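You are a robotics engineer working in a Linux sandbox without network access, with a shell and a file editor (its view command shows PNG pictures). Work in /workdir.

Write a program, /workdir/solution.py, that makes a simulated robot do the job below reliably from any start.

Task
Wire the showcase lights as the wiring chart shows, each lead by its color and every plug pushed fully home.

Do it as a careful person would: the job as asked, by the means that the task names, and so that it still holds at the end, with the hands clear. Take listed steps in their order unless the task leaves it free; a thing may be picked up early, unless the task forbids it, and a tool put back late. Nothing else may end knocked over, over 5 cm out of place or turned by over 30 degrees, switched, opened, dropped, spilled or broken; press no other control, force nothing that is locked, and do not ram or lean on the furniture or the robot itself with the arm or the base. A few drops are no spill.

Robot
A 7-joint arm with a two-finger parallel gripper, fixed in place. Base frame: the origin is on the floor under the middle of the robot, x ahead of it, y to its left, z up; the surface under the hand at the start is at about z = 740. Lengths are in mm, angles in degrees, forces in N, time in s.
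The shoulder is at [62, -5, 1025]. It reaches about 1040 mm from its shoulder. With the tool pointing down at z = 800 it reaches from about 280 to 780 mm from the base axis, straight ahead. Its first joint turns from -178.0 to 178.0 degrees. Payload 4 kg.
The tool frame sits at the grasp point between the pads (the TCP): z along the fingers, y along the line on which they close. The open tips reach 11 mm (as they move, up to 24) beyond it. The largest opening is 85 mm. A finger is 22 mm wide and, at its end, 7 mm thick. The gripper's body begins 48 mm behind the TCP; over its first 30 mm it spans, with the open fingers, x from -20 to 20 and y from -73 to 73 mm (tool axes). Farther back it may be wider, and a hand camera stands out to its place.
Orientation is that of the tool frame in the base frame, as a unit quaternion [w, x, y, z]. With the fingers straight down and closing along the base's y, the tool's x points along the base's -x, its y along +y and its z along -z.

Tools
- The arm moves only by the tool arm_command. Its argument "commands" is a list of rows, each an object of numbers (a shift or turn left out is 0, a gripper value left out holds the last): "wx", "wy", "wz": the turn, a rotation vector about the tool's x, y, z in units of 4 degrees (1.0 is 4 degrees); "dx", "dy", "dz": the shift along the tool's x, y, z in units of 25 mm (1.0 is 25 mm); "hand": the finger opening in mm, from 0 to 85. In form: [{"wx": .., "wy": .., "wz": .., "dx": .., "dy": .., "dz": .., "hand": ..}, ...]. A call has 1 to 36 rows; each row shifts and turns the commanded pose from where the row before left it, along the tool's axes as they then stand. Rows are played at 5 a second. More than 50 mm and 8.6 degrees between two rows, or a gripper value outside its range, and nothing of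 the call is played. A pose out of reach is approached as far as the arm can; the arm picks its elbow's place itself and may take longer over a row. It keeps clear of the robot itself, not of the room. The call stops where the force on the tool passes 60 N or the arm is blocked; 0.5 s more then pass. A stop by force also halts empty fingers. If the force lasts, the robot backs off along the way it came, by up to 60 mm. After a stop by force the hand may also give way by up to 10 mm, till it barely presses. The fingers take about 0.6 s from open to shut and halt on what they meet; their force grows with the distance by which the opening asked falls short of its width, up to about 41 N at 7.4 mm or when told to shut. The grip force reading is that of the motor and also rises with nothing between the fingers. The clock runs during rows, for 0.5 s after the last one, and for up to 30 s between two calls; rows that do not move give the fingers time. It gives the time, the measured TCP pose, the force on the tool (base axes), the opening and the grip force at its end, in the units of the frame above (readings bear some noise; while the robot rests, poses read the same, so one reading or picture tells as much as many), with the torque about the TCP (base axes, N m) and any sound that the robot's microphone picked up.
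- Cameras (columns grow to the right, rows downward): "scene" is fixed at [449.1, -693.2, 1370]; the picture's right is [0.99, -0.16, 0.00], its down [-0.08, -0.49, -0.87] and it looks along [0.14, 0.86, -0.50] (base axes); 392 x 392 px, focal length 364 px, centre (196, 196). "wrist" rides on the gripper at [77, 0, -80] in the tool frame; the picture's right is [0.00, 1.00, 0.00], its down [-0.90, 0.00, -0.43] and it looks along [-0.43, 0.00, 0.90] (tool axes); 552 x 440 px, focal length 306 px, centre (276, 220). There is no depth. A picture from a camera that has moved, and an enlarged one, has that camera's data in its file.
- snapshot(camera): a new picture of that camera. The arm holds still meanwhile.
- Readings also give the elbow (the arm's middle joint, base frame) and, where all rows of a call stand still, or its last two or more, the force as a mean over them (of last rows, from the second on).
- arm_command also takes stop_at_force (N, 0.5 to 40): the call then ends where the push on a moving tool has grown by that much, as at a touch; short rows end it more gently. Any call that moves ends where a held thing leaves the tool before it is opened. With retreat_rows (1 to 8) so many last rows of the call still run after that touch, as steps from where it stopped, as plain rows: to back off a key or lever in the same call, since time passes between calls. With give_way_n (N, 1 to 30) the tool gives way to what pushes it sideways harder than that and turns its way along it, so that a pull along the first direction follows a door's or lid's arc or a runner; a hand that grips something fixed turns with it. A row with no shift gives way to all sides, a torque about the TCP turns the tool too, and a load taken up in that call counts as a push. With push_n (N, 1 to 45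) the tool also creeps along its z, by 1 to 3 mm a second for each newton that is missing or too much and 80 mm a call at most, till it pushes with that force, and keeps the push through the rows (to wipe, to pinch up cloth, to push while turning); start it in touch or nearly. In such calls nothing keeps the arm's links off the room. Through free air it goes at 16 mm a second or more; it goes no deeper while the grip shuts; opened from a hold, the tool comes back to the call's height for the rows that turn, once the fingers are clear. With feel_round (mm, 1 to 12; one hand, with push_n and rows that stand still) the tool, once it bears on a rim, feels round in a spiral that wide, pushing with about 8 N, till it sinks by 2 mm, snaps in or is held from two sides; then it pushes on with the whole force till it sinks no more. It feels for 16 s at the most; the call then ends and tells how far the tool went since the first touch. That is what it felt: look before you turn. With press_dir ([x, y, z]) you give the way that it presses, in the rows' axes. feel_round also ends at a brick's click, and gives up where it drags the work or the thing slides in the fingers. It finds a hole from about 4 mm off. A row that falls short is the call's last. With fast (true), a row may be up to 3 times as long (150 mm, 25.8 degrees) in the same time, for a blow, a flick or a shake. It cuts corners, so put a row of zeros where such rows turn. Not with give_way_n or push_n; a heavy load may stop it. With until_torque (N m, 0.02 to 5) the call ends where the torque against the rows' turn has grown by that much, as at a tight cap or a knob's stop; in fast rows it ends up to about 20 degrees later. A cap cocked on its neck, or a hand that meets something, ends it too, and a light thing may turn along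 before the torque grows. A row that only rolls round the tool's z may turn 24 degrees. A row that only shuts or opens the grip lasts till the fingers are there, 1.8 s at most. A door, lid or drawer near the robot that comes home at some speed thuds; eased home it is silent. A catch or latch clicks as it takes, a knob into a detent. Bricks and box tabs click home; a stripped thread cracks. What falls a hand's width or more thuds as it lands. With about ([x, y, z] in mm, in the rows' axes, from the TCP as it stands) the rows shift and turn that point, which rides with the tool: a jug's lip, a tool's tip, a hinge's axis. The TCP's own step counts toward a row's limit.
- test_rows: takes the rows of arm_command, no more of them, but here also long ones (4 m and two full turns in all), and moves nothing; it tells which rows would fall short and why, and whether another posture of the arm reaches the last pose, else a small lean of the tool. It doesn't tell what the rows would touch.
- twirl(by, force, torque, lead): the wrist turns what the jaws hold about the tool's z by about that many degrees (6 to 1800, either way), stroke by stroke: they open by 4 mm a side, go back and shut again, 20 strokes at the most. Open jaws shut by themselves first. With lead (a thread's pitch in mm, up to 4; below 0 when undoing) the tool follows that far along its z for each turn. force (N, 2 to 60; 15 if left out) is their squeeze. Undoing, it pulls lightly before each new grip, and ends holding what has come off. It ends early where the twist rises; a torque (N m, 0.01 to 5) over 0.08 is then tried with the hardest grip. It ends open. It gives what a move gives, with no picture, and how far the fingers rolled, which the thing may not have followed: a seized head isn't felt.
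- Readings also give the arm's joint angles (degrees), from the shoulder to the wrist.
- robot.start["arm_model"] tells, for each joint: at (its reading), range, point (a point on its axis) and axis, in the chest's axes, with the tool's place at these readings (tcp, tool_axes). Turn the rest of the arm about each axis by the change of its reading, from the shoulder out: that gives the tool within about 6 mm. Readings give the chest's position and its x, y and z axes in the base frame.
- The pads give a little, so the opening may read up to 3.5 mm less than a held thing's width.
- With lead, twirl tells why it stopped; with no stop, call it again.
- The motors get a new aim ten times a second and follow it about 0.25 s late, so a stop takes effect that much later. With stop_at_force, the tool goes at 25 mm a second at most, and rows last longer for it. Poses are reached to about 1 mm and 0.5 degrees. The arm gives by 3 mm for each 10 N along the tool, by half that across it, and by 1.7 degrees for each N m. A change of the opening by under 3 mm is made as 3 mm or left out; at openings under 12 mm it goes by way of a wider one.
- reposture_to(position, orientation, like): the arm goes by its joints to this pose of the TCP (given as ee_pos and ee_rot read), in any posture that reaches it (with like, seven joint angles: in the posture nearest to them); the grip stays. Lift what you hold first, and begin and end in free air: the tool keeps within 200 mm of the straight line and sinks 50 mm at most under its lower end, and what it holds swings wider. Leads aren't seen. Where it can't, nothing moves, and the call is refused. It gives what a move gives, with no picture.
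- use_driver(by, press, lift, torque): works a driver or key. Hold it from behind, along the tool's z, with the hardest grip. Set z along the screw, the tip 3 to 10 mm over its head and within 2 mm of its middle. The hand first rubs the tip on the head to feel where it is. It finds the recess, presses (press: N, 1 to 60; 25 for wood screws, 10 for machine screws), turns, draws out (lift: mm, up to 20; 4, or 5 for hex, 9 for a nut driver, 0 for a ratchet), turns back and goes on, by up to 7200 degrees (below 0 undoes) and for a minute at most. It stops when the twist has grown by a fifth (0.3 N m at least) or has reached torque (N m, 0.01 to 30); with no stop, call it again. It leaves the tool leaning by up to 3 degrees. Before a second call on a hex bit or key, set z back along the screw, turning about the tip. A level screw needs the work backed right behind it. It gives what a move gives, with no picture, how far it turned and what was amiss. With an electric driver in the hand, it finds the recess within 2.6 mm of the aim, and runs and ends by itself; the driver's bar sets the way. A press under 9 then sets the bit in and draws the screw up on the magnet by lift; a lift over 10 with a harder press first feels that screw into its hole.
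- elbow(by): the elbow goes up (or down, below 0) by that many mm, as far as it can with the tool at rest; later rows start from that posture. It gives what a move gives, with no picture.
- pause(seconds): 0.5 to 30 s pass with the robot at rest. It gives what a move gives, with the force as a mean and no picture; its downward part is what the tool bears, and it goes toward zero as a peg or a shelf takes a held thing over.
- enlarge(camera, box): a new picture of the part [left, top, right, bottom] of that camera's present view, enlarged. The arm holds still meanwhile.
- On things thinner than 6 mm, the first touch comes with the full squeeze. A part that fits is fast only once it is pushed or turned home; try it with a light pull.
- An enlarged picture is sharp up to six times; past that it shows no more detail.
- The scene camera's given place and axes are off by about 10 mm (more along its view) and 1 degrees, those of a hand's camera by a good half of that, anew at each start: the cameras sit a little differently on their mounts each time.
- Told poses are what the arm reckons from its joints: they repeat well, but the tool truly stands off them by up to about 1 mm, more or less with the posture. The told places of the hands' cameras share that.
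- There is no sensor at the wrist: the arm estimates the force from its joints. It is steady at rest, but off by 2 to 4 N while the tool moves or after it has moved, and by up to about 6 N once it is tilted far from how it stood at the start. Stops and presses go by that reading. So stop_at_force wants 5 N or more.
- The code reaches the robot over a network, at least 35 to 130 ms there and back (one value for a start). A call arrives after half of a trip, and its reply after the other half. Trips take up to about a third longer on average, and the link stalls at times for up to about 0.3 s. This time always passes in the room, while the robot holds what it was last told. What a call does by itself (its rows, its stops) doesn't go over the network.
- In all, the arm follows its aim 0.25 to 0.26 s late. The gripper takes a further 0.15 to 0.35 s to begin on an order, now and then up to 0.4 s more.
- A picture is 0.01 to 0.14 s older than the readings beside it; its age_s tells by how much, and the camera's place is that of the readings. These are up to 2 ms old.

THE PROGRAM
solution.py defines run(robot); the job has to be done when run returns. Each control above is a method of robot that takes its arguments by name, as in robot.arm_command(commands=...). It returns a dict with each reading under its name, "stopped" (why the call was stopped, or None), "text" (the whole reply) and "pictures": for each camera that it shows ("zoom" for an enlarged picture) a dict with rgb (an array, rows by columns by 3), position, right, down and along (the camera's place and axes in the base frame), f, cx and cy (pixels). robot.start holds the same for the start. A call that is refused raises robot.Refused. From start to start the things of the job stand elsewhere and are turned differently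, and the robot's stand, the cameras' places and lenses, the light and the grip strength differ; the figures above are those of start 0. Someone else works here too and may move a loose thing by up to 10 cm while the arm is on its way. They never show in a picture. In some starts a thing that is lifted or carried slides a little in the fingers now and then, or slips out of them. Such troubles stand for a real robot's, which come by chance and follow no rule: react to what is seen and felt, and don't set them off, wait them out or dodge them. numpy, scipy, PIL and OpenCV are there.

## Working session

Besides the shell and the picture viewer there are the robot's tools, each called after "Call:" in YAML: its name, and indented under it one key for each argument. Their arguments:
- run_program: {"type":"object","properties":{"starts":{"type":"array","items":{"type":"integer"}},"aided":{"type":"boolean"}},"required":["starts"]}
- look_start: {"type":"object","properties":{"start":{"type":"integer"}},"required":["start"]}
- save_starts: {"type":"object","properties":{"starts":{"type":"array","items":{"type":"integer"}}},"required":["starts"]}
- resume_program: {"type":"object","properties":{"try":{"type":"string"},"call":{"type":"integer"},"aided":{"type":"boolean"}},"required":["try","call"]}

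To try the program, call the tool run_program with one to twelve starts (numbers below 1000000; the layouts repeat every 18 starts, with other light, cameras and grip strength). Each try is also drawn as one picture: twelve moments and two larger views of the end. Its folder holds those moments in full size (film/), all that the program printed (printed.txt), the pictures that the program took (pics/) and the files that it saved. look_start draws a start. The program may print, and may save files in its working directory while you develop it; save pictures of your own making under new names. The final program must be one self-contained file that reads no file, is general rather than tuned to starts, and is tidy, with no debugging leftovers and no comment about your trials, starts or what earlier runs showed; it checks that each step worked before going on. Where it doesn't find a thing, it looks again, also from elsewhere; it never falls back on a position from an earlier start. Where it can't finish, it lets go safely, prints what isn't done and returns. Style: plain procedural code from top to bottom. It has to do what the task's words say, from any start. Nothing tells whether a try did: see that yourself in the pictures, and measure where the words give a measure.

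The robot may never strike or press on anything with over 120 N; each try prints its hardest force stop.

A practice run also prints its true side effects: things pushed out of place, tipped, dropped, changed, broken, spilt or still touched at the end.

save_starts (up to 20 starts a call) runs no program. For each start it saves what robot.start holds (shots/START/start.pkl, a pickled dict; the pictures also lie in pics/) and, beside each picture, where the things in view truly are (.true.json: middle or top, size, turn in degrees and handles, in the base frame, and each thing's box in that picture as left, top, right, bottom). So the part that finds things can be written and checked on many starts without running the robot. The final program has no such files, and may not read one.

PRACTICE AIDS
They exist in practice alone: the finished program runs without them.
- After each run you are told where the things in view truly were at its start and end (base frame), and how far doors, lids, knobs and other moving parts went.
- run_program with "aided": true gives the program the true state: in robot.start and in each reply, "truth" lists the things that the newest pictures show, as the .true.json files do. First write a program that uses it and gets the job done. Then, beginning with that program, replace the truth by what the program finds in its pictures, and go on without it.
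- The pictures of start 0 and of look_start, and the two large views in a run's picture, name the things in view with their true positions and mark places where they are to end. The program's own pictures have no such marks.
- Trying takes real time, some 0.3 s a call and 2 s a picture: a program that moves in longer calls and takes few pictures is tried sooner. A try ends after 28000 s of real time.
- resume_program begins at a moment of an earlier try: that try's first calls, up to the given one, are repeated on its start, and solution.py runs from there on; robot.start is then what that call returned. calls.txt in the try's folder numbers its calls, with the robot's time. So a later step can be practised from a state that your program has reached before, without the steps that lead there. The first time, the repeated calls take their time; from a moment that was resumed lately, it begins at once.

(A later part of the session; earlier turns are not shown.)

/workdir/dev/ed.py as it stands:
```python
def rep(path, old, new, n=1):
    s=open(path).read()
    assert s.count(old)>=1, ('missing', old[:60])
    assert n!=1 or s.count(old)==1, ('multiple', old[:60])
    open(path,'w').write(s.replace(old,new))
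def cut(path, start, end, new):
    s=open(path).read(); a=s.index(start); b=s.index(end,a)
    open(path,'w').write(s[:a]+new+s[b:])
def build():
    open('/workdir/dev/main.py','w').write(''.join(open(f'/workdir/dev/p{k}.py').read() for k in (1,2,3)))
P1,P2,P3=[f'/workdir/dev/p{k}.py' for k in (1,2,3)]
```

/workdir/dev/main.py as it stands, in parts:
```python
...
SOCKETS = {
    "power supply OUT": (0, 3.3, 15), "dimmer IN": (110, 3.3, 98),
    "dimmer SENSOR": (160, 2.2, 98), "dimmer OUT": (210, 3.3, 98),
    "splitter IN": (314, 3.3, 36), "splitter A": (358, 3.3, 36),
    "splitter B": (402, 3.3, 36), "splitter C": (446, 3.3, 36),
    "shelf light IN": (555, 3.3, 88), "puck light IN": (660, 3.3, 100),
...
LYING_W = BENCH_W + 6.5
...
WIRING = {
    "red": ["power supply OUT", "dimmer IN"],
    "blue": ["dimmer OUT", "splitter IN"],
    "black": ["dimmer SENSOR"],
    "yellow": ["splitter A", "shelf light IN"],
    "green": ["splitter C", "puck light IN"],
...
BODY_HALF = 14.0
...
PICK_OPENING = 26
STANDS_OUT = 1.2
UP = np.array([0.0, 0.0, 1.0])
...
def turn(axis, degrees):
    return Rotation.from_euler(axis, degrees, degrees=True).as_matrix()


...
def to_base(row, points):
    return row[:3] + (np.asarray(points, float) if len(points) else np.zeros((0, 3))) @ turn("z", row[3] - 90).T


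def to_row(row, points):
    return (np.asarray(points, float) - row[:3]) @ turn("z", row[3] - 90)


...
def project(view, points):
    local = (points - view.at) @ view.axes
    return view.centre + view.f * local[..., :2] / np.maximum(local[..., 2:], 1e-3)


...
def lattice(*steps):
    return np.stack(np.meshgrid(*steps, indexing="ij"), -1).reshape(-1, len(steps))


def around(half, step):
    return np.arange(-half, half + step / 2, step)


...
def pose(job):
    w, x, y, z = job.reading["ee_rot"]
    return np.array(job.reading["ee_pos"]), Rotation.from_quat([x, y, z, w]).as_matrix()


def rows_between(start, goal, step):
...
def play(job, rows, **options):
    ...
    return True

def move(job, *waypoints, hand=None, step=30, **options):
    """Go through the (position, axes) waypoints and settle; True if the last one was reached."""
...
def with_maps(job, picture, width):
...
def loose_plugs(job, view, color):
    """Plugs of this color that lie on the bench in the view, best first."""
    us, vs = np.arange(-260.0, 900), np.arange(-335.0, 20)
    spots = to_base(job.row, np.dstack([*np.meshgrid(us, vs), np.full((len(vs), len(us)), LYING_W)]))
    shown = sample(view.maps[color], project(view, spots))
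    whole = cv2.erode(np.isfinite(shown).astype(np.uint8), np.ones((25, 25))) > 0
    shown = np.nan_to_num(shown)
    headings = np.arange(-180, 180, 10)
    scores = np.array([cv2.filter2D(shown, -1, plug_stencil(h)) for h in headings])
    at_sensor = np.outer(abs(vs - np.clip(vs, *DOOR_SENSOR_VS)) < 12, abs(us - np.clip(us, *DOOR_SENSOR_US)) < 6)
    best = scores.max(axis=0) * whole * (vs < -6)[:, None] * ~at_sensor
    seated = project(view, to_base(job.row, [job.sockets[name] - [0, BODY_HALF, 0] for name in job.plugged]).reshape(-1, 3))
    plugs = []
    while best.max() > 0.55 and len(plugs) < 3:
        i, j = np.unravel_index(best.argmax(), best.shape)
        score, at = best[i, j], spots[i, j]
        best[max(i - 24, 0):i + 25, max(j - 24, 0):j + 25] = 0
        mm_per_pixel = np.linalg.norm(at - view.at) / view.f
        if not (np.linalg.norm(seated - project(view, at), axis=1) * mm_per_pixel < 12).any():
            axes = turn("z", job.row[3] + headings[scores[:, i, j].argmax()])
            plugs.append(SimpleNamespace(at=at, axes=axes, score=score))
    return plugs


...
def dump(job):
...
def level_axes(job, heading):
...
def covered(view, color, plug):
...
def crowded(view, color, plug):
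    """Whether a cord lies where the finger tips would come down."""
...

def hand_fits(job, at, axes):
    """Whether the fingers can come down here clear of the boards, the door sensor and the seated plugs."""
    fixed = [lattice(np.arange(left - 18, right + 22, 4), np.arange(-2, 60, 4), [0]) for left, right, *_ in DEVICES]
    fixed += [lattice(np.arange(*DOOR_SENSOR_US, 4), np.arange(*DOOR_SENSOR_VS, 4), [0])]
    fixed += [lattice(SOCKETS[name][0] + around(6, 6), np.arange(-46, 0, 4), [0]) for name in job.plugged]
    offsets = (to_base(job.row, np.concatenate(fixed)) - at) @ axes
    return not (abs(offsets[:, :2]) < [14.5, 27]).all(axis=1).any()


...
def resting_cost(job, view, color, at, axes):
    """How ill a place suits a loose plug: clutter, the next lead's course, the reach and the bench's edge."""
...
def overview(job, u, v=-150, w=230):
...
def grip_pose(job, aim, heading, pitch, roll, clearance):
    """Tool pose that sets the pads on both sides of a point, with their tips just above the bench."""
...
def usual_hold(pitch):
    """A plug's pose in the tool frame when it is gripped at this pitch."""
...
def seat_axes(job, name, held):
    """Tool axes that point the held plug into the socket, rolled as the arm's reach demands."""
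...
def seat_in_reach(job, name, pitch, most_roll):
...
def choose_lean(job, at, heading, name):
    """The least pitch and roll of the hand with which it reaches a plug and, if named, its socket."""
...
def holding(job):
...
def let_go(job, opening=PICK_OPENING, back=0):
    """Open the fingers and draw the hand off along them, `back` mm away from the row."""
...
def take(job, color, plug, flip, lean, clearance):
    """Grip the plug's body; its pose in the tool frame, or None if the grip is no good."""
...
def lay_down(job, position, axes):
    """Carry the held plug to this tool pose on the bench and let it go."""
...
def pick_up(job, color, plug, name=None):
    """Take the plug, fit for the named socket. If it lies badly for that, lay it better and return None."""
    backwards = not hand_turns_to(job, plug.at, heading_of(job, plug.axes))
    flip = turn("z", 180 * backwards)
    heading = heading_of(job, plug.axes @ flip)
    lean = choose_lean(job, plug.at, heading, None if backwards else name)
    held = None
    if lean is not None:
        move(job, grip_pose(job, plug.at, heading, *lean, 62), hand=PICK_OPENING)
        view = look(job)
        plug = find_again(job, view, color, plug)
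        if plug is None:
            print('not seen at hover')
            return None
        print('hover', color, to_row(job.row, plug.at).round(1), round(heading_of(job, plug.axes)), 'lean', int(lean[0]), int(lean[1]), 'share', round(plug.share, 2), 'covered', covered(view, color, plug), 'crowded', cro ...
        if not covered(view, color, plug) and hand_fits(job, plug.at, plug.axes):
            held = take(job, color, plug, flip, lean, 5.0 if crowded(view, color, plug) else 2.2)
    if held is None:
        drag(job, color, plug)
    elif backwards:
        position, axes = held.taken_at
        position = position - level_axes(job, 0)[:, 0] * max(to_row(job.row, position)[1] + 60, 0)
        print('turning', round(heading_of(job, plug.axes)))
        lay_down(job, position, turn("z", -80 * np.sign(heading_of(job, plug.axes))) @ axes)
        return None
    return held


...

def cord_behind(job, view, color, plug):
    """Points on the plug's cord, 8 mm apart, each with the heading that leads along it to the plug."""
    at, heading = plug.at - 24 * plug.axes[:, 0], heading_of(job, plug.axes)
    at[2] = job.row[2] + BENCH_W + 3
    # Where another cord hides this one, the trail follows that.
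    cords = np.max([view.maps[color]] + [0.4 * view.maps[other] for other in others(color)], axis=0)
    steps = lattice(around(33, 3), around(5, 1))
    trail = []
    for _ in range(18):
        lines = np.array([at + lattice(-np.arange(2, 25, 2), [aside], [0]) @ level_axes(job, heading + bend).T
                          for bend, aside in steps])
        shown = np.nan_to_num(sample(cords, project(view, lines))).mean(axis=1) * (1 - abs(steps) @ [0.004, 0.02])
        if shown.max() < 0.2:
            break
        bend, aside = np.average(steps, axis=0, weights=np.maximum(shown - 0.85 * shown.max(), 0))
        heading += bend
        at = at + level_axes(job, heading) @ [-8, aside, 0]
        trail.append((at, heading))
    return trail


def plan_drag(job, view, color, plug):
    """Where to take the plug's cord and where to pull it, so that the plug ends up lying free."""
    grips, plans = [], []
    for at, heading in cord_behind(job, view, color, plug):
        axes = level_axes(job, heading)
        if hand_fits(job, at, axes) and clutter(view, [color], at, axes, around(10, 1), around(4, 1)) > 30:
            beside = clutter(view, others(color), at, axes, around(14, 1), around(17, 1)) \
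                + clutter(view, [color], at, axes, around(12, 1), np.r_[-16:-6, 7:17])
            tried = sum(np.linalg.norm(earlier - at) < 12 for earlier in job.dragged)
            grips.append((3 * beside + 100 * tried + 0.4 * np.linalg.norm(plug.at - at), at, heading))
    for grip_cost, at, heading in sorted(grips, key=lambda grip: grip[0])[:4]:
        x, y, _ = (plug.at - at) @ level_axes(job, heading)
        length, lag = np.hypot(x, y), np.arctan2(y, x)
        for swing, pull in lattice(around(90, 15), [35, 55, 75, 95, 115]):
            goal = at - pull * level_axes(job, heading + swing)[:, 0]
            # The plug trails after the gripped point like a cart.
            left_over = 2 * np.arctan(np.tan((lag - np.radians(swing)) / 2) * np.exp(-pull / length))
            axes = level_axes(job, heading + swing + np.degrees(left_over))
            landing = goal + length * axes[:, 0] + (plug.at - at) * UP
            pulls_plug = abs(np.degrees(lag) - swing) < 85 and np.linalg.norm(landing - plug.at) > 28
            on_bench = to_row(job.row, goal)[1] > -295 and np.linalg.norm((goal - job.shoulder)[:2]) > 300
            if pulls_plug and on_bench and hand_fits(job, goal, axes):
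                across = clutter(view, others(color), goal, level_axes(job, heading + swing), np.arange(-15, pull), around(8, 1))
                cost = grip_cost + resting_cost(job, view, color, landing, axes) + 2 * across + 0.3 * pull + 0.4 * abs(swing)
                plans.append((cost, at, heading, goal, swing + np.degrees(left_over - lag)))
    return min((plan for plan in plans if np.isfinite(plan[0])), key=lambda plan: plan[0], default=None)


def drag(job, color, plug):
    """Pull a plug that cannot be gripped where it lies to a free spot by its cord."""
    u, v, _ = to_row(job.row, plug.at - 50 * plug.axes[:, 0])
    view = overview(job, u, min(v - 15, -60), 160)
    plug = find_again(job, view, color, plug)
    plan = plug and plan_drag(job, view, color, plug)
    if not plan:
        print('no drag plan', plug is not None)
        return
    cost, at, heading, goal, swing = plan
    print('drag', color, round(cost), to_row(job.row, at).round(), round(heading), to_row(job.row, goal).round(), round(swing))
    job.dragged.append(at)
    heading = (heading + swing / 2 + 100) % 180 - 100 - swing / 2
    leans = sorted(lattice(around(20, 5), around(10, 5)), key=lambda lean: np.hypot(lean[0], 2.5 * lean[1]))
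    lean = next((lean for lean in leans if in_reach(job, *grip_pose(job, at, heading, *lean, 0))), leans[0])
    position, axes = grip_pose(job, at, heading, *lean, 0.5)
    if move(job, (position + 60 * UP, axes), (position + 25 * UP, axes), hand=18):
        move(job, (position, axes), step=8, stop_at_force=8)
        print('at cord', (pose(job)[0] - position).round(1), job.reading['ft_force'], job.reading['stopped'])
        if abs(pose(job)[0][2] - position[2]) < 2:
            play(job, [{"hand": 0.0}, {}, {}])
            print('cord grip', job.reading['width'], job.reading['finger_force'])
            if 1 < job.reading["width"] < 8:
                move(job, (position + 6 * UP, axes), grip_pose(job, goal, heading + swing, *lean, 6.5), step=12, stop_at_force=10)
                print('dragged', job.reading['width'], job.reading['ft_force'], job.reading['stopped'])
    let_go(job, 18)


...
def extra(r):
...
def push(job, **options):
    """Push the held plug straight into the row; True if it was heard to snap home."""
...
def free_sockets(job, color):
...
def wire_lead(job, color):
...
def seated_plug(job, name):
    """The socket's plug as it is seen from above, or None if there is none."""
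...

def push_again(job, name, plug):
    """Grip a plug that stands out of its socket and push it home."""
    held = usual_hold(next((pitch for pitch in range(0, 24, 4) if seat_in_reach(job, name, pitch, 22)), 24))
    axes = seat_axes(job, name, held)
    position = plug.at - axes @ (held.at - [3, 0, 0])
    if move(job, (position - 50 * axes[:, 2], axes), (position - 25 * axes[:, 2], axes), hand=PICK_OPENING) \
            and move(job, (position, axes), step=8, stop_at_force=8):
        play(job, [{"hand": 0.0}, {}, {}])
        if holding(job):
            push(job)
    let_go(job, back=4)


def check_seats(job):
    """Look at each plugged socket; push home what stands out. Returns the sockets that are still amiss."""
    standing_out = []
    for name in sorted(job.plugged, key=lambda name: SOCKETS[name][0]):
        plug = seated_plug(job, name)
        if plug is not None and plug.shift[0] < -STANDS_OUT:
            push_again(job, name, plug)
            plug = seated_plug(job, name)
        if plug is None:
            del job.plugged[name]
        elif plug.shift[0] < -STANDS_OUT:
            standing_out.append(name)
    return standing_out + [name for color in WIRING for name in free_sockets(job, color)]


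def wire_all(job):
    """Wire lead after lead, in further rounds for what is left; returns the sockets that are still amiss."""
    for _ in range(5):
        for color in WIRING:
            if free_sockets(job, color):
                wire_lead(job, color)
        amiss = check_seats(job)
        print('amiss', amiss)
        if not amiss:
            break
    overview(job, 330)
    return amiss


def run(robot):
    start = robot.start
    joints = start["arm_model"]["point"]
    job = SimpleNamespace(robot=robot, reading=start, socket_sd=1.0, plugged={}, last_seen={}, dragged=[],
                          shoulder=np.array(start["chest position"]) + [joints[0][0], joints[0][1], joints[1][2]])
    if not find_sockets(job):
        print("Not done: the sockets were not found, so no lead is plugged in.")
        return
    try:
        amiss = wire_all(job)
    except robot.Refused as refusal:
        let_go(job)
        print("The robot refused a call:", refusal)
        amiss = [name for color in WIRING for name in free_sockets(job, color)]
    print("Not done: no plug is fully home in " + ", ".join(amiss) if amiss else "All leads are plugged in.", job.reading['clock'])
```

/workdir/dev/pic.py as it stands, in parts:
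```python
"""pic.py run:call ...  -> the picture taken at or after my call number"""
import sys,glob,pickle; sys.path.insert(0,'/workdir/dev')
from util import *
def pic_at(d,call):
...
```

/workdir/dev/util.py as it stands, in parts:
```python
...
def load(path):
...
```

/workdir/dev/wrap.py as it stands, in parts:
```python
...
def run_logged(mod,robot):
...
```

```bash
cd /workdir && cut -c1-190 runs/017_start202/log.txt | sed -n 8,110p; grep -n "469" runs/017_start25/log.txt | cut -c1-200; cat dev/util.py
```

```text
[21] dev [0.2 0.2 0.2] dist 835.0
[25] == red [([136.0, -40.0], -10, 1.0), ([199.0, -52.0], -10, 1.0)] 61.3
[27] hover red [136.2 -41.4 -25.8] -11 lean 0 0 share 0.89 covered False crowded False fits True ('err', [2.0, -0.1, 0.4], 0, 'tilt', 90, 'z', 746.0)
[30] grip [0.8, -0.7, -0.2] 12.8 41.0 [57.7, 52.8, 41.5, 92.6, 137.3, -51.0, 34.5] None
[31] held [-0.1  0.  20.4] -1.3 32 0.67 False ('true centre', [0.8, 0.0, 19.7], 'tilt', 90, 'dyaw', 0)
[33] carried 0.03 28 0.58 free [ 1.1 -1.5 -2. ] 12.8 ('true centre', [0.8, -0.7, 20.3], 'tilt', 90, 'dyaw', 0)
[34] before [-0.8 -1.5 -0.4] touch [  0.2 -23.6  20.3]
[35] pushed {} [  0.6 -13.9  19.5] [  2.  -24.3   6.9] 85.0 ['mean force: [-11.65, -14.14, 5.01]', 'heard: snap']
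[40] == red [([193.0, -51.0], -50, 0.98)] 92.8
[42] hover red [193.1 -52.  -25.8] -47 lean 0 0 share 0.87 covered False crowded False fits True ('err', [1.4, 0.6, 0.4], -1, 'tilt', 90, 'z', 746.0)
[45] grip [0.3, -1.0, 2.0] 13.3 41.1 [54.2, 55.8, 48.1, 91.2, 131.7, -55.7, 8.4] None
[46] held [-1.  0. 20.] -0.53 33 0.72 False ('true centre', [0.2, -0.5, 19.5], 'tilt', 90, 'dyaw', 1)
[48] carried 0.11 28 0.61 free [ 0.5 -0.6 -0.3] 12.8 ('true centre', [0.4, -0.2, 19.6], 'tilt', 91, 'dyaw', 0)
[49] before [-0.5 -1.9 -0. ] touch [110.1 -24.5  20. ]
[50] pushed {} [110.5 -15.   18.9] [  0.3 -25.    6. ] 114.8 ['mean force: [-13.02, -13.05, 3.98]', 'heard: snap']
[55] park yellow for blue [296. -28.] -30 riding False gap 12 cost 31.0 (array([272., -28.]), -24)
[57] hover yellow [296.3 -29.5 -25.8] -32 lean 0 0 share 0.78 covered False crowded False fits True ('err', [1.7, 1.1, 0.4], 0, 'tilt', 90, 'z', 746.0)
[60] grip [0.6, 0.0, 0.7] 13.3 40.6 [40.3, 59.9, 44.9, 77.2, 135.2, -60.8, 25.1] None
[61] held [-1.3 -0.  19.1] -0.63 30 0.67 False ('true centre', [-0.2, 0.2, 18.5], 'tilt', 91, 'dyaw', 0)
[80] == blue [([247.0, -119.0], -10, 0.98), ([313.0, -128.0], -10, 0.9)] 166.8
[82] hover blue [ 311.1 -130.   -25.8] -12 lean 0 0 share 0.6 covered True crowded True fits True ('err', [1.2, 0.2, 0.4], -2, 'tilt', 90, 'z', 746.0)
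[84] drag blue 90 [ 298. -208.  -29.] -8 [ 222. -265.  -29.] -30
[86] at cord [0.2 0.1 0.2] [0.3, 0.6, 0.9] None
[87] cord grip 3.2 41.0
[88] dragged 3.2 [0.7, -0.4, -0.6] None
[92] == blue [([239.0, -138.0], -40, 0.98), ([269.0, -201.0], -40, 0.95)] 190.1
[94] hover blue [ 239.8 -139.4  -25.8] -38 lean 0 0 share 0.82 covered False crowded False fits True ('err', [0.8, 0.6, 0.4], 0, 'tilt', 90, 'z', 746.0)
[97] grip [-0.8, -0.2, 1.3] 13.3 40.4 [47.9, 50.2, 47.2, 105.2, 130.2, -47.6, 31.9] None
[98] held [-0.8  0.  19.9] -0.8 26 0.57 False ('true centre', [-0.6, -0.1, 19.3], 'tilt', 90, 'dyaw', 0)
[100] INJECT drop 2 0.0
[104] == blue [([210.0, -73.0], -40, 0.98), ([288.0, -189.0], -70, 0.99)] 213.2
[106] hover blue [ 289.2 -189.4  -25.8] -70 lean 0 0 share 0.78 covered False crowded False fits True ('err', [1.0, 1.0, -0.6], -1, 'tilt', 90, 'z', 747.0)
[109] grip [0.9, -0.1, 0.0] 13.3 40.8 [43.3, 52.1, 53.7, 108.3, 124.7, -50.7, 14.3] None
[110] held [-7.7  0.  19.4] 5.93 2 0.06 False ('true centre', [-12.2, 0.1, 17.8], 'tilt', 86, 'dyaw', 0)
[114] drag blue 46 [ 267. -194.  -29.] -71 [ 234. -205.  -29.] 1
[116] at cord [ 0.5  0.1 -0.2] [1.7, 0.2, 0.9] None
[117] cord grip 6.7 39.4
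[118] dragged 6.7 [1.4, 0.1, 0.1] None
[122] == blue [([210.0, -73.0], -40, 0.99), ([265.0, -189.0], -70, 0.98)] 247.3
[124] hover blue [210.9 -73.6 -25.8] -39 lean 0 0 share 0.82 covered False crowded False fits True ('err', [0.8, 0.5, 0.4], 0, 'tilt', 90, 'z', 746.0)
[127] grip [0.3, 0.3, 2.1] 12.8 41.3 [52.0, 54.5, 47.6, 94.2, 132.0, -54.1, 19.9] None
[128] held [-0.4  0.  20. ] -1.16 28 0.58 False ('true centre', [-0.1, 0.1, 19.6], 'tilt', 90, 'dyaw', 0)
[130] carried 0.05 29 0.6 free [ 1.  -1.4 -2.4] 13.3 ('true centre', [0.7, -0.1, 20.4], 'tilt', 91, 'dyaw', 0)
[131] before [-0.3 -1.7  1.1] touch [210.1 -23.8  20. ]
[132] pushed {} [210.7 -14.4  19.2] [ -2.7 -24.5   6.5] 266.5 ['mean force: [-14.45, -12.01, 4.3]', 'heard: snap']
[137] == blue [([288.0, -187.0], -90, 0.97)] 274.4
[139] hover blue [ 287.6 -187.9  -25.8] -85 lean 0 0 share 0.85 covered False crowded False fits True ('err', [0.4, 0.0, 0.4], 0, 'tilt', 90, 'z', 746.0)
[142] grip [-0.4, 0.3, 1.6] 13.3 41.2 [44.7, 53.2, 55.9, 108.1, 123.1, -52.3, 0.5] None
[143] held [-1.6  0.  20.1] 0.15 28 0.62 False ('true centre', [-0.2, 0.2, 19.4], 'tilt', 90, 'dyaw', 0)
[145] carried 0.16 29 0.64 free [ 0.7 -0.6  0.3] 13.3 ('true centre', [0.1, -0.1, 20.3], 'tilt', 91, 'dyaw', 0)
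[146] before [-0.1 -1.4  0.1] touch [314.  -25.3  20.3]
[147] pushed {} [314.6 -15.4  18.8] [ -3.6 -24.    5.6] 298.8 ['mean force: [-14.46, -10.89, 3.58]', 'heard: snap']
[154] == black [([62.0, -65.0], 0, 0.99)] 310.7
[156] hover black [ 62.8 -66.9 -25.8] -1 lean 0 0 share 0.72 covered False crowded False fits True ('err', [0.6, 0.1, 0.4], -1, 'tilt', 90, 'z', 746.0)
[159] grip [1.2, 0.1, 0.7] 13.3 41.1 [64.2, 48.6, 36.4, 99.9, 140.8, -44.7, 36.2] None
[160] held [-1.2 -0.  19.4] -0.01 27 0.6 False ('true centre', [-2.7, -0.1, 18.8], 'tilt', 90, 'dyaw', 1)
[162] INJECT drop 2 0.0
[166] == black [([134.0, -41.0], -20, 0.96)] 334.6
[168] hover black [133.6 -43.3 -25.8] -22 lean 0 0 share 0.79 covered False crowded True fits False ('err', [2.0, 0.8, -0.6], -1, 'tilt', 86, 'z', 747.0)
[170] drag black 404 [  51. -187.  -29.] -49 [ -52. -237.  -29.] -17
[172] at cord [-0.4  0.7  3.3] [-0.2, -1.1, 2.8] stopped in row 5: the force on the tool changed by as much as was asked; the commanded pose now lies on the row's line, as far along as the t
[176] == black [([133.0, -41.0], -20, 0.97)] 351.9
[178] hover black [133.1 -43.8 -25.8] -22 lean 0 0 share 0.78 covered False crowded True fits False ('err', [1.4, 1.1, -1.6], -1, 'tilt', 84, 'z', 748.0)
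[180] drag black 439 [120. -73. -29.] -20 [ 138. -166.  -29.] 31
[182] at cord [1.4 1.2 3.6] [1.8, 0.4, 8.4] None
[186] == black [([131.0, -43.0], -20, 0.98)] 367.9
[188] hover black [131.5 -44.1 -25.8] -21 lean 0 0 share 0.8 covered False crowded True fits False ('err', [1.1, 1.2, -0.6], 0, 'tilt', 86, 'z', 747.0)
[190] drag black 457 [  51. -190.  -29.] -50 [ -53. -238.  -29.] -18
[192] at cord [ 0.6 -0.2  2.8] [-0.2, -0.1, 7.0] None
[196] park green for yellow [ 548. -137.] 40 riding False gap 15 cost 49.0 (array([ 572., -149.]), 34)
[198] hover green [ 547.6 -138.1  -25.8] 37 lean 0 0 share 0.82 covered False crowded False fits True ('err', [1.7, 0.6, 0.4], 0, 'tilt', 90, 'z', 746.0)
[201] grip [0.1, 0.3, 1.7] 12.8 40.7 [5.1, 65.7, 31.3, 52.6, 149.4, -68.6, 102.7] None
[202] held [-0.8  0.  19.6] -0.62 30 0.65 False ('true centre', [0.7, 0.1, 19.1], 'tilt', 90, 'dyaw', 0)
[211] == yellow [([270.0, -42.0], -10, 0.96), ([348.0, -61.0], -30, 0.97)] 413.8
[213] hover yellow [348.5 -61.7 -25.8] -30 lean 0 0 share 0.72 covered False crowded False fits True ('err', [0.7, 0.6, 0.4], 0, 'tilt', 90, 'z', 746.0)
[216] grip [0.1, 0.4, 1.1] 12.8 40.7 [33.9, 59.9, 44.2, 76.5, 136.5, -61.3, 31.7] None
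[217] held [-1.9 -0.  19.2] 0.27 28 0.67 False ('true centre', [-1.0, -0.2, 18.7], 'tilt', 90, 'dyaw', 0)
[219] carried -0.1 26 0.62 free [ 1.3 -1.8 -1.4] 12.8 ('true centre', [-0.8, 0.3, 19.3], 'tilt', 91, 'dyaw', 0)
[220] before [-0.5 -2.2  0.3] touch [549.9 -25.4  18.6]
[221] pushed {} [551.  -16.   17.5] [-10.3 -23.5   6.4] 440.2 ['mean force: [-18.04, -7.43, 4.71]', 'heard: snap']
[226] == yellow [([430.0, -121.0], 30, 0.94)] 448.6
[228] hover yellow [ 429.6 -121.8  -25.8] 34 lean 0 0 share 0.77 covered False crowded False fits True ('err', [0.7, 0.6, 0.4], 0, 'tilt', 90, 'z', 746.0)
[231] grip [0.6, 0.0, 0.8] 12.8 40.9 [18.3, 56.6, 31.7, 76.4, 148.2, -55.7, 98.9] None
[232] held [-2.   0.  19.2] 0.41 28 0.67 False ('true centre', [-0.6, -0.7, 18.5], 'tilt', 90, 'dyaw', 0)
[232] INJECT slide 2.5 8
[234] carried 3.82 16 0.43 free [ 0.6 -0.4  0.5] 12.8 ('true centre', [-0.9, -0.1, 19.0], 'tilt', 98, 'dyaw', 1)
[241] == yellow [([399.0, -105.0], 60, 0.94)] 481.5
[243] hover yellow [ 399.1 -106.1  -25.8] 59 lean 0 0 share 0.76 covered False crowded False fits True ('err', [0.6, 0.6, 0.4], 0, 'tilt', 90, 'z', 746.0)
[246] grip [-0.2, 1.8, 1.2] 13.3 40.7 [19.0, 54.8, 25.8, 77.6, 154.0, -53.6, 116.7] None
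[247] held [-1.3 -0.  19.6] 0.04 29 0.64 False ('true centre', [-0.4, -0.3, 18.9], 'tilt', 90, 'dyaw', 0)
[249] carried 0.04 29 0.64 free [ 0.5 -0.6 -0.2] 13.3 ('true centre', [-0.1, -0.4, 19.4], 'tilt', 90, 'dyaw', 1)
[250] before [ 0.7 -1.7  0.4] touch [358.  -24.9  19.7]
[251] pushed {} [358.8 -15.2  18.7] [ -7.  -24.    5.7] 502.4 ['mean force: [-16.76, -9.31, 4.25]', 'heard: snap']
[258] == green [([571.0, -149.0], 30, 0.98), ([599.0, -99.0], 40, 0.97)] 513.6
[260] hover green [598.9 -99.6 -25.8] 37 lean 12 -6 share 0.81 covered False crowded False fits True ('err', [1.9, 0.2, 0.4], 0, 'tilt', 90, 'z', 746.0)
[263] grip [-0.4, 0.2, 1.5] 13.6 40.9 [-4.0, 70.5, 29.0, 40.6, 137.6, -71.4, 109.7] None
[264] held [-0.9  0.  24.1] -0.61 34 0.62 False ('true centre', [0.4, -0.2, 23.4], 'tilt', 90, 'dyaw', 0)
[266] carried 0.03 30 0.55 free [ 1.2 -1.  -0.6] 13.6 ('true centre', [0.1, -0.2, 24.4], 'tilt', 89, 'dyaw', -4)
[267] before [-0.3 -1.9 -0. ] touch [651.5 -29.3  21.9]
[268] pushed {} [652.6 -20.1  21.4] [-13.6 -23.2   6.3] 534.0 ['mean force: [-20.31, -5.04, 4.86]', 'heard: snap']
[273] == green [([559.0, -141.0], 60, 0.99)] 541.7
[275] hover green [ 558.3 -142.   -25.8] 61 lean 0 0 share 0.82 covered False crowded False fits True ('err', [1.6, 0.0, 0.4], 0, 'tilt', 90, 'z', 746.0)
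[278] grip [0.7, 1.5, 1.5] 13.3 40.3 [4.5, 66.8, 33.2, 50.7, 147.7, -69.8, 128.3] None
94:[224] == green [([469.0, -8.0], 0, 0.81)] 452.7
106:[255] == green [([469.0, -10.0], 0, 0.8)] 525.4
import numpy as np, cv2, json, pickle
from PIL import Image
def load(path):
    j=json.load(open(path.replace('.png','.json')))
    d={k:(np.array(v,float) if isinstance(v,list) else v) for k,v in j.items()}
    d['rgb']=np.array(Image.open(path).convert('RGB'))
    return d
def proj(c,P):
    P=np.asarray(P,float)-c['position']
    z=P@c['along']
    return np.stack([c['cx']+c['f']*(P@c['right'])/z,c['cy']+c['f']*(P@c['down'])/z],-1)
def ray(c,uv):
    uv=np.asarray(uv,float)
    return c['along']+((uv[...,0:1]-c['cx'])/c['f'])*c['right']+((uv[...,1:2]-c['cy'])/c['f'])*c['down']
def onz(c,uv,z):
    r=ray(c,uv); return c['position']+r*((z-c['position'][2])/r[...,2:3])
def top(c,z,o,yaw,ur,vr,res):
    # u to the right (seen from the robot), v ahead
    f=np.array([np.cos(yaw),np.sin(yaw),0]); r=np.array([np.sin(yaw),-np.cos(yaw),0])
    U,V=np.meshgrid(np.arange(ur[0],ur[1],res),np.arange(vr[1],vr[0],-res))
    P=np.array([o[0],o[1],z])+U[...,None]*r+V[...,None]*f
    uv=proj(c,P).astype(np.float32)-0.5
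    return cv2.remap(c['rgb'],uv[...,0],uv[...,1],cv2.INTER_CUBIC)
def sheet(ims,cols,path=None):
    h=max(i.shape[0] for i in ims); w=max(i.shape[1] for i in ims)
    rows=(len(ims)+cols-1)//cols
    S=np.zeros((rows*h,cols*w,3),np.uint8)
    for k,i in enumerate(ims):
        if i.ndim==2: i=np.repeat(i[...,None],3,2)
        S[(k//cols)*h:(k//cols)*h+i.shape[0],(k%cols)*w:(k%cols)*w+i.shape[1]]=i
    if path: Image.fromarray(S).save(path)
    return S
```

```bash
cd /workdir && cut -c1-200 runs/017_start202/log.txt | sed -n '111,400p' | grep -v "before\|held \|grip \[" | head -90; sed -n 160,170p runs/017_start202/calls.txt | cut -c1-150
```

```text
[281] carried -0.02 26 0.57 free [ 0.7 -0.7 -0.3] 13.3 ('true centre', [0.2, 0.3, 19.4], 'tilt', 90, 'dyaw', 0)
[283] pushed {} [446.8 -14.6  18.5] [ -8.5 -23.9   8.1] 565.5 ['mean force: [-17.26, -8.59, 5.96]', 'heard: snap']
[288] seated power supply OUT [ 0.61 -0.22  0.    0.52  0.   -0.23] 46 0.49 top 117 ('err', [1.0, 1.2, 1.1], 0, 'tilt', 90, 'z', 771.0)
[290] seated dimmer IN [-2.3  -0.11  0.    0.61  0.   -0.01] 60 0.65 top 117 ('err', [3.2, 0.9, 3.2], 0, 'tilt', 96, 'z', 769.0)
[294] pushed {} [110.7 -18.7  21.6] [ -0.7 -24.   10.3] 584.8 ['mean force: [-14.85, -14.7, 9.51]']
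[299] seated dimmer IN [-1.18 -0.24  0.    0.39  0.    0.01] 45 0.49 top 117 ('err', [1.8, 0.9, 3.2], 0, 'tilt', 96, 'z', 769.0)
[301] seated dimmer OUT [ 0.7   0.02  0.    0.56  0.   -0.14] 77 0.83 top 117 ('err', [1.2, 0.6, 1.1], 0, 'tilt', 90, 'z', 771.0)
[303] seated splitter IN [ 0.6  -0.26  0.    0.36  0.   -0.  ] 47 0.51 top 117 ('err', [1.0, 1.4, 1.4], 0, 'tilt', 90, 'z', 771.0)
[305] seated splitter A [ 0.3  -0.14  0.    0.52  0.   -0.41] 21 0.23 top 117 ('err', [1.2, 1.2, 1.2], 0, 'tilt', 90, 'z', 771.0)
[307] seated splitter C [ 0.2  -0.05  0.    0.5   0.    0.18] 57 0.62 top 117 ('err', [1.3, 1.0, 1.1], 0, 'tilt', 90, 'z', 771.0)
[309] seated shelf light IN [ 0.99 -0.    0.   15.54  0.    5.3 ] 46 0.54 top 117 ('err', [1.3, 0.9, 1.2], 0, 'tilt', 90, 'z', 771.0)
[311] seated puck light IN [ 0.65 -0.16  0.    0.34 -0.    2.1 ] 62 0.74 top 117 ('err', [1.5, 0.6, 1.2], 0, 'tilt', 89, 'z', 771.0)
[311] amiss ['dimmer SENSOR']
[313] == black [([130.0, -42.0], -20, 0.95)] 607.9
[315] hover black [130.9 -43.7 -25.8] -23 lean 0 0 share 0.74 covered False crowded True fits False ('err', [1.7, 0.5, -1.6], 0, 'tilt', 84, 'z', 748.0)
[317] drag black 517 [111. -88. -29.] -22 [ 149. -175.  -29.] 40
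[319] at cord [1.3 0.3 2. ] [1.4, 0.8, 6.8] None
[323] == black [([130.0, -39.0], -20, 0.97)] 624.2
[325] hover black [129.9 -42.  -25.8] -22 lean 0 0 share 0.78 covered False crowded True fits False ('err', [1.2, 0.6, -0.6], 0, 'tilt', 86, 'z', 747.0)
[327] drag black 536 [  52. -189.  -29.] -50 [ -53. -237.  -29.] -18
[329] at cord [0.6 0.2 3.2] [-0.2, 1.1, 3.7] stopped in row 6: the force on the tool changed by as much as was asked; the commanded pose now lies on the row's line, as far along as the tool got
[333] == black [([129.0, -41.0], -20, 0.98)] 641.7
[335] hover black [129.4 -42.3 -25.8] -21 lean 0 0 share 0.8 covered False crowded True fits False ('err', [1.6, 0.6, -0.6], 0, 'tilt', 85, 'z', 747.0)
[337] drag black 622 [117. -71. -29.] -20 [ 157. -158.  -29.] 45
[339] at cord [1.5 0.8 3.9] [1.0, 2.4, 7.9] None
[343] == black [([127.0, -39.0], -20, 0.98)] 657.9
[345] hover black [127.6 -41.1 -25.8] -21 lean 0 0 share 0.81 covered False crowded True fits False ('err', [1.4, 0.9, -0.6], 0, 'tilt', 86, 'z', 747.0)
[347] drag black 623 [  52. -189.  -29.] -49 [ -52. -239.  -29.] -18
[349] at cord [1.1 0.4 2.6] [0.4, 0.8, 7.7] None
[353] seated power supply OUT [ 0.46 -0.28  0.    0.22  0.   -0.36] 47 0.51 top 117 ('err', [1.0, 1.2, 1.1], 0, 'tilt', 90, 'z', 771.0)
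[355] seated dimmer IN [-2.44 -0.21  0.    0.38  0.    0.23] 67 0.73 top 117 ('err', [2.5, 0.2, 3.2], 0, 'tilt', 97, 'z', 769.0)
[359] pushed {} [110.6 -19.   21.1] [ -1.6 -24.2  12.3] 685.2 ['mean force: [-16.04, -14.35, 11.03]']
[364] seated dimmer IN [-1.36 -0.18  0.    0.72  0.    0.09] 56 0.61 top 117 ('err', [1.8, 0.9, 3.2], 0, 'tilt', 96, 'z', 769.0)
[366] seated dimmer OUT [ 0.68 -0.17  0.    0.53  0.   -0.18] 77 0.83 top 117 ('err', [1.2, 0.6, 1.1], 0, 'tilt', 90, 'z', 771.0)
[368] seated splitter IN [ 0.62 -0.32  0.    0.48  0.    0.03] 51 0.55 top 117 ('err', [1.0, 1.4, 1.4], 0, 'tilt', 90, 'z', 771.0)
[370] seated splitter A [ 0.54 -0.16  0.    0.05  0.    0.37] 28 0.3 top 117 ('err', [1.2, 1.2, 1.2], 0, 'tilt', 90, 'z', 771.0)
[372] seated splitter C [ 0.51 -0.2   0.    0.41  0.    0.34] 57 0.62 top 117 ('err', [1.3, 1.0, 1.1], 0, 'tilt', 90, 'z', 771.0)
[374] seated shelf light IN [ 1.1   0.04  0.   15.95  0.    5.29] 47 0.55 top 117 ('err', [1.3, 0.9, 1.2], 0, 'tilt', 90, 'z', 771.0)
[376] seated puck light IN [ 0.43 -0.14  0.    1.71 -0.    2.15] 61 0.73 top 117 ('err', [1.5, 0.6, 1.2], 0, 'tilt', 89, 'z', 771.0)
[376] amiss ['dimmer IN', 'dimmer SENSOR']
[378] == black [([126.0, -39.0], -20, 0.97)] 708.1
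[380] hover black [126.9 -41.  -25.8] -21 lean 0 0 share 0.8 covered False crowded True fits False ('err', [2.1, 1.2, -1.6], 0, 'tilt', 83, 'z', 748.0)
[382] drag black 670 [  63. -179.  -29.] -46 [ -38. -234.  -29.] -19
[384] at cord [0.2 0.6 2.7] [-1.6, -0.9, 8.6] None
[388] == black [([126.0, -39.0], -20, 0.97)] 725.1
[390] hover black [126.4 -41.1 -25.8] -22 lean 0 0 share 0.8 covered False crowded True fits False ('err', [1.8, 1.6, -1.6], 0, 'tilt', 83, 'z', 748.0)
[392] drag black 715 [  51. -190.  -29.] -49 [ -52. -240.  -29.] -18
[394] at cord [0.2 0.4 3.1] [-0.9, -0.1, 4.6] stopped in row 5: the force on the tool changed by as much as was asked; the commanded pose now lies on the row's line, as far along as the tool got
[398] == black [([126.0, -39.0], -20, 0.96)] 742.4
[400] hover black [126.6 -41.4 -25.8] -22 lean 0 0 share 0.83 covered False crowded True fits False ('err', [1.6, 1.3, -1.6], 0, 'tilt', 83, 'z', 748.0)
[402] drag black 699 [  86. -137.  -29.] -21 [ -19. -183.  -29.] -29
[404] at cord [-0.6 -0.1  0.3] [0.6, 0.7, 1.2] None
[405] cord grip 3.2 40.7
[406] dragged 3.2 [3.2, 1.2, 2.1] stopped in row 5: the force on the tool changed by as much as was asked; the commanded pose now lies on the row's line, as far along as the tool got
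[410] == black [([117.0, -41.0], -20, 0.96)] 762.8
[412] hover black [117.6 -43.3 -25.8] -20 lean 0 0 share 0.68 covered False crowded True fits False ('err', [1.9, 1.2, -1.6], 0, 'tilt', 83, 'z', 748.0)
[414] drag black 385 [  39. -189.  -29.] -46 [ -62. -244.  -29.] -16
[416] at cord [-0.3  0.6  3.3] [0.1, 0.2, 3.7] stopped in row 6: the force on the tool changed by as much as was asked; the commanded pose now lies on the row's line, as far along as the tool got
[420] seated power supply OUT [ 0.45 -0.19  0.    0.05  0.    0.44] 42 0.46 top 117 ('err', [1.0, 1.2, 1.1], 0, 'tilt', 90, 'z', 771.0)
[422] seated dimmer IN [-1.67  1.43  0.    1.21  0.   -2.26] 47 0.51 top 117 ('err', [3.2, -0.5, 2.2], 4, 'tilt', 92, 'z', 770.0)
[426] pushed {} [110.7 -17.7  20.7] [  0.7 -24.3  10.5] 789.2 ['mean force: [-14.26, -15.6, 9.36]']
[431] seated dimmer IN [-0.35  0.09  0.   -0.56  0.    0.22] 39 0.42 top 117 ('err', [1.1, 0.2, 2.2], 0, 'tilt', 92, 'z', 770.0)
[433] seated dimmer OUT [ 0.85 -0.31  0.    0.42  0.   -0.23] 75 0.82 top 117 ('err', [1.2, 0.6, 1.1], 0, 'tilt', 90, 'z', 771.0)
[435] seated splitter IN [ 0.59 -0.38  0.    0.78  0.    0.02] 47 0.51 top 117 ('err', [1.0, 1.4, 1.4], 0, 'tilt', 90, 'z', 771.0)
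[437] seated splitter A [ 0.57 -0.18  0.    0.24 -0.    0.17] 23 0.25 top 117 ('err', [1.2, 1.2, 1.2], 0, 'tilt', 90, 'z', 771.0)
[439] seated splitter C [ 0.54 -0.48  0.    0.32  0.   -0.  ] 59 0.63 top 117 ('err', [1.3, 1.0, 1.1], 0, 'tilt', 90, 'z', 771.0)
[441] seated shelf light IN [ 0.68  0.04  0.   16.48  0.    5.15] 44 0.52 top 117 ('err', [1.3, 0.9, 1.2], 0, 'tilt', 90, 'z', 771.0)
[443] seated puck light IN [ 0.19  0.03  0.    1.29 -0.    2.02] 63 0.75 top 117 ('err', [1.5, 0.6, 1.2], 0, 'tilt', 89, 'z', 771.0)
[443] amiss ['dimmer SENSOR']
[445] == black [([120.0, -37.0], -10, 0.84)] 811.9
[447] hover black [119.8 -41.8 -25.8] -15 lean 0 0 share 0.57 covered False crowded True fits False ('err', [2.3, 0.5, -1.6], 2, 'tilt', 81, 'z', 748.0)
[449] drag black 1012 [  44. -187.  -29.] -46 [ -56. -243.  -29.] -16
[451] at cord [-0.2  0.4  2.7] [-0.7, 0.6, 7.3] None
[455] == black [([121.0, -38.0], -20, 0.83)] 828.5
[457] hover black [119.9 -41.6 -25.8] -18 lean 0 0 share 0.58 covered True crowded True fits False ('err', [2.5, 0.5, -1.6], 0, 'tilt', 81, 'z', 748.0)
[459] drag black 1102 [  44. -187.  -29.] -47 [ -57. -242.  -29.] -17
[461] at cord [0.3 0.5 3.2] [-1.0, -0.2, 2.7] stopped in row 5: the force on the tool changed by as much as was asked; the commanded pose now lies on the row's line, as far along as the tool got
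[465] == black [([120.0, -37.0], -10, 0.84)] 845.0
[467] hover black [119.8 -41.6 -25.8] -15 lean 0 0 share 0.65 covered False crowded True fits False ('err', [2.5, 0.5, -1.6], 3, 'tilt', 81, 'z', 748.0)
[469] drag black 1212 [  45. -187.  -29.] -47 [ -57. -241.  -29.] -17
[471] at cord [-0.3  0.3  3.4] [0.6, 0.6, 2.3] stopped in row 6: the force on the tool changed by as much as was asked; the commanded pose now lies on the row's line, as far along as the tool got
[475] == black [([120.0, -37.0], -10, 0.84)] 861.6
[477] hover black [119.9 -41.9 -25.8] -14 lean 0 0 share 0.57 covered False crowded True fits False ('err', [2.2, 0.3, -1.6], 4, 'tilt', 81, 'z', 748.0)
[479] drag black 1291 [  44. -188.  -29.] -47 [ -57. -243.  -29.] -17
[481] at cord [-0.2  1.1  3.1] [-1.4, -0.9, 2.8] stopped in row 5: the force on the tool changed by as much as was asked; the commanded pose now lies on the row's line, as far along as the tool got
[485] seated power supply OUT [ 0.17 -0.1   0.   -0.12  0.    0.38] 41 0.45 top 117 ('err', [1.0, 1.2, 1.1], 0, 'tilt', 90, 'z', 771.0)
[487] seated dimmer IN [-0.33 -0.26  0.   -0.03  0.    0.24] 50 0.54 top 117 ('err', [1.1, 0.2, 2.2], 0, 'tilt', 92, 'z', 770.0)
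[489] seated dimmer OUT [ 0.69 -0.14  0.    0.65  0.   -0.18] 76 0.82 top 117 ('err', [1.2, 0.6, 1.1], 0, 'tilt', 90, 'z', 771.0)
[491] seated splitter IN [ 0.38 -0.32  0.    0.74  0.   -0.12] 53 0.57 top 117 ('err', [1.0, 1.4, 1.4], 0, 'tilt', 90, 'z', 771.0)
[493] seated splitter A [ 0.69 -0.25  0.    0.54 -0.   -0.3 ] 26 0.28 top 117 ('err', [1.2, 1.2, 1.2], 0, 'tilt', 90, 'z', 771.0)
160 319.7 s enlarge
161 326.5 s arm_command
162 329.1 s arm_command
163 330.6 s arm_command
164 332.6 s arm_command
165 334.6 s arm_command
166 334.7 s snapshot
167 337.6 s arm_command
168 337.7 s snapshot
169 340.3 s arm_command
170 340.4 s snapshot
```

```bash
cd /workdir && cp dev/main.py dev/main_v016.py && cat > /tmp/e.py <<'EOF'
import sys; sys.path.insert(0,'/workdir/dev')
from ed import *
rep(P2,'''    seated = project(view, to_base(job.row, [job.sockets[name] - [0, BODY_HALF, 0] for name in job.plugged]).reshape(-1, 3))
''','''    seated = project(view, to_base(job.row, lattice([SOCKETS[name][0] for name in job.plugged], [-4, -14, -24], [0])))
''')
rep(P1,'''    return row[:3] + (np.asarray(points, float) if len(points) else np.zeros((0, 3))) @ turn("z", row[3] - 90).T''',
'''    return row[:3] + np.asarray(points, float) @ turn("z", row[3] - 90).T''')
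rep(P3,'def hand_fits(job, at, axes):','def hand_fits(job, at, axes, half_width=27):')
rep(P3,'< [14.5, 27]).all','< [14.5, half_width]).all')
rep(P3,'''        if not covered(view, color, plug) and hand_fits(job, plug.at, plug.axes):
            held = take(job, color, plug, flip, lean, 5.0 if crowded(view, color, plug) else 2.2)
''','''        if not hand_fits(job, plug.at, plug.axes):
            if slide(job, view, color, plug):
                return None
        elif not covered(view, color, plug):
            held = take(job, color, plug, flip, lean, 5.0 if crowded(view, color, plug) else 2.2)
''')
rep(P3,'''def cord_behind(job, view, color, plug):''','''def slide(job, view, color, plug):
    """Slide a plug out of a narrow place under the shut finger tips; False if that is no option."""
    level = level_axes(job, 0)
    goals = [goal for goal in plug.at + lattice(np.arange(-60, 1, 10), around(40, 10), [0]) @ level.T
             if hand_fits(job, goal, plug.axes, 34)
             and all(hand_fits(job, at, level, 12) for at in np.linspace(plug.at, goal, 8))]
    lean = choose_lean(job, plug.at, 0, None)
    if not goals or lean is None or covered(view, color, plug) or times_tried(job, plug.at):
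        return False
    goal = min(goals, key=lambda at: resting_cost(job, view, color, at, plug.axes) + 2 * np.linalg.norm(at - plug.at))
    job.tried.append(plug.at)
    print('slide', color, to_row(job.row, plug.at).round(), to_row(job.row, goal).round())
    position, axes = grip_pose(job, plug.at + 6.5 * UP, 0, *lean, 8)
    if move(job, (position + 55 * UP, axes), (position + 18 * UP, axes), hand=0):
        move(job, (position, axes), step=4, stop_at_force=6)
        print('on plug', (pose(job)[0] - position).round(1), job.reading['ft_force'], job.reading['stopped'])
        play(job, rows_between((plug.at, axes), (goal, axes), 4), push_n=8)
        print('slid', to_row(job.row, pose(job)[0]).round(1), job.reading['ft_force'], extra(job.reading))
    let_go(job, 0)
    return True


def times_tried(job, at):
    return sum(np.linalg.norm(earlier - at) < 12 for earlier in job.tried)


def cord_behind(job, view, color, plug):''')
rep(P3,'''            tried = sum(np.linalg.norm(earlier - at) < 12 for earlier in job.dragged)
            grips.append((3 * beside + 100 * tried + 0.4''','''            grips.append((3 * beside + 100 * times_tried(job, at) + 0.4''')
rep(P3,'job.dragged.append(at)','job.tried.append(at)')
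rep(P3,'dragged=[]','tried=[]')
cut(P3,'def push_again(job, name, plug):','def run(robot):','''def push_again(job, name, plug):
    """Grip a plug that stands out of its socket and push it home; if it doesn't snap, take it out again."""
    pitch = next((pitch for pitch in range(0, 24, 4) if seat_in_reach(job, name, pitch, 22)), 24)
    held = usual_hold(pitch)
    axes = seat_axes(job, name, held)
    position = plug.at - axes @ (held.at - [3, 0, 0])
    if move(job, (position - 50 * axes[:, 2], axes), (position - 25 * axes[:, 2], axes), hand=PICK_OPENING) \\
            and move(job, (position, axes), step=8, stop_at_force=8):
        play(job, [{"hand": 0.0}, {}, {}])
        if holding(job) and not push(job):
            move(job, (position - 30 * level_axes(job, 0)[:, 0], axes), step=4)
            print('pulled out', job.reading['width'], job.reading['ft_force'], extra(job.reading))
            del job.plugged[name]
            lay_down(job, *grip_pose(job, to_base(job.row, [SOCKETS[name][0], -75, LYING_W]), 0, pitch, 0, 3))
            return
    let_go(job, back=4)


def check_seats(job):
    """Look at each plugged socket and strike off the empty ones; returns the plugs that stand out."""
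    plugs = {name: seated_plug(job, name) for name in SOCKETS if name in job.plugged}
    job.plugged = {name: color for name, color in job.plugged.items() if plugs[name] is not None}
    return {name: plugs[name] for name in job.plugged if plugs[name].shift[0] < -STANDS_OUT}


def wire_all(job):
    """Wire lead after lead, in further rounds for what is left; returns the sockets that are still amiss."""
    standing_out = {}
    for _ in range(5):
        for name, plug in standing_out.items():
            push_again(job, name, plug)
        for color in WIRING:
            if free_sockets(job, color):
                wire_lead(job, color)
        standing_out = check_seats(job)
        amiss = list(standing_out) + [name for color in WIRING for name in free_sockets(job, color)]
        print('amiss', amiss)
        if not amiss:
            break
    overview(job, 330)
    return amiss


''')
build()
EOF
python3 /tmp/e.py && cat > /tmp/t.py <<'EOF'
import sys,pickle; sys.path.insert(0,'/workdir/dev')
from main import *
from pic import pic_at
d='017_start25'
job=SimpleNamespace(**pickle.load(open('/workdir/runs/'+d+'/job.pkl','rb')))
job.plugged={'splitter C':'green'}
for c in list(range(208,226,2))+list(range(240,256,2)):
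    p=pic_at(d,c)
    if p['f']>400: continue
    v=with_maps(job,p,p['w'])
    print(p['call'],[(to_row(job.row,q.at)[:2].round().tolist(),round(float(q.score),2)) for q in loose_plugs(job,v,'green')])
job.plugged={}
print(len(loose_plugs(job,v,'green')))
EOF
python3 /tmp/t.py; sed -n 88,96p runs/017_start25/log.txt | cut -c1-160
cat > dev/solution_resume.py <<'EOF'
import sys,pickle
sys.path.insert(0,'/workdir/dev')
import wrap, main as m
from types import SimpleNamespace
exec(open('/workdir/dev/resume_case.py').read())
def go(robot):
    job=SimpleNamespace(**pickle.load(open(f'/workdir/runs/{RUN}/job.pkl','rb')))
    job.robot=robot; job.tried=[]; job.last_seen={}
    job.plugged={n:c for c in m.WIRING for n in m.WIRING[c] if n in PLUGGED or c in PLUGGED}
    job.reading=robot.arm_command(commands=[{}]); m.dump(job)
    body(job)
def run(robot):
    m.run=go
    wrap.run_logged(m,robot)
EOF
cat > dev/resume_case.py <<'EOF'
RUN='017_start202'; PLUGGED=['red','blue']
def body(job):
    m.wire_lead(job,'black')
    m.print(m.check_seats(job).keys())
EOF
cp dev/solution_resume.py solution.py
```

```text
209 [([576.0, -207.0], 0.99), ([523.0, -170.0], 0.99)]
222 []
222 []
222 []
222 []
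224 []
253 []
253 []
253 []
253 []
253 []
253 []
253 []
255 []
1
[209] hover green [ 521.8 -172.3  -25.8] -33 lean 0 0 share 0.83 covered False crowded False fits True ('err', [1.3, 0.1, 1.2], 0, 'tilt', 90, 'z', 746.0)
[212] grip [0.4, -1.6, -0.2] 13.2 44.3 [5.9, 71.4, 43.0, 42.6, 138.8, -76.2, 34.1] None
[213] held [-2.1  0.  19.9] 0.19 29 0.66 False ('true centre', [-0.2, -0.7, 20.2], 'tilt', 90, 'dyaw', -1)
[215] carried -0.13 27 0.61 free [ 0.6 -0.8  0. ] 13.2 ('true centre', [-0.6, -0.3, 20.3], 'tilt', 91, 'dyaw', 0)
[216] before [-0.4 -2.1  0.2] touch [440.8 -25.7  19.3]
[217] pushed {} [440.1 -14.3  18.4] [ -9.4 -22.    4.5] 439.9 ['mean force: [-18.13, -7.4, 3.54]', 'heard: snap']
[224] == green [([469.0, -8.0], 0, 0.81)] 452.7
[226] not seen at hover
[228] == green [([580.0, -197.0], -90, 0.99)] 459.7
```

Call:
resume_program:
  try: "017_start202"
  call: 165
  aided: true

```text
start 202: the program ran to its end; ended at 497 s after 82 calls; force stops 0; side effects: none; picture: runs/018_start202/film.png
truly, at the start (base frame, mm): red lead middle [427.0, 204.0, 744.0]; red plug middle [491.0, 286.0, 746.0], turned -56.0 degrees; red plug middle [527.0, 233.0, 746.0], turned -56.0 degrees; blue lead middle [454.0, 69.0, 744.0]; blue plug middle [517.0, 152.0, 746.0], turned -55.0 degrees; blue plug middle [553.0, 100.0, 747.0], turned -55.0 degrees; yellow lead middle [563.0, 87.0, 743.0]; yellow plug middle [613.0, 181.0, 746.0], turned -77.0 degrees; yellow plug middle [627.0, 119.0, 746.0], turned -77.0 degrees; green lead middle [733.0, -176.0, 744.0]; green plug middle [716.0, -74.0, 746.0], turned -8.0 degrees; green plug middle [779.0, -83.0, 746.0], turned -8.0 degrees; sensor lead middle [291.0, 290.0, 743.0]; black plug middle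 [424.0, 322.0, 746.0], turned -45.0 degrees
truly, at the end (base frame, mm): red lead middle [387.0, 294.0, 759.0]; red plug middle [416.0, 401.0, 771.0], turned -45.0 degrees; red plug middle [493.0, 324.0, 771.0], turned -45.0 degrees; blue lead middle [532.0, 148.0, 757.0]; blue plug middle [564.0, 253.0, 771.0], turned -45.0 degrees; blue plug middle [638.0, 179.0, 771.0], turned -45.0 degrees; yellow lead middle [565.0, 84.0, 743.0]; yellow plug middle [586.0, 189.0, 746.0], turned -60.0 degrees; yellow plug middle [628.0, 122.0, 746.0], turned -75.0 degrees; green plug middle [716.0, -74.0, 746.0], turned -8.0 degrees; green plug middle [779.0, -83.0, 746.0], turned -8.0 degrees; sensor lead middle [306.0, 282.0, 745.0]; black plug middle [461.0, 252.0, 748.0], turned -46.0 degrees; wiring chart middle [820.0, 398.0, 873.0], turned -39.0 degrees
```

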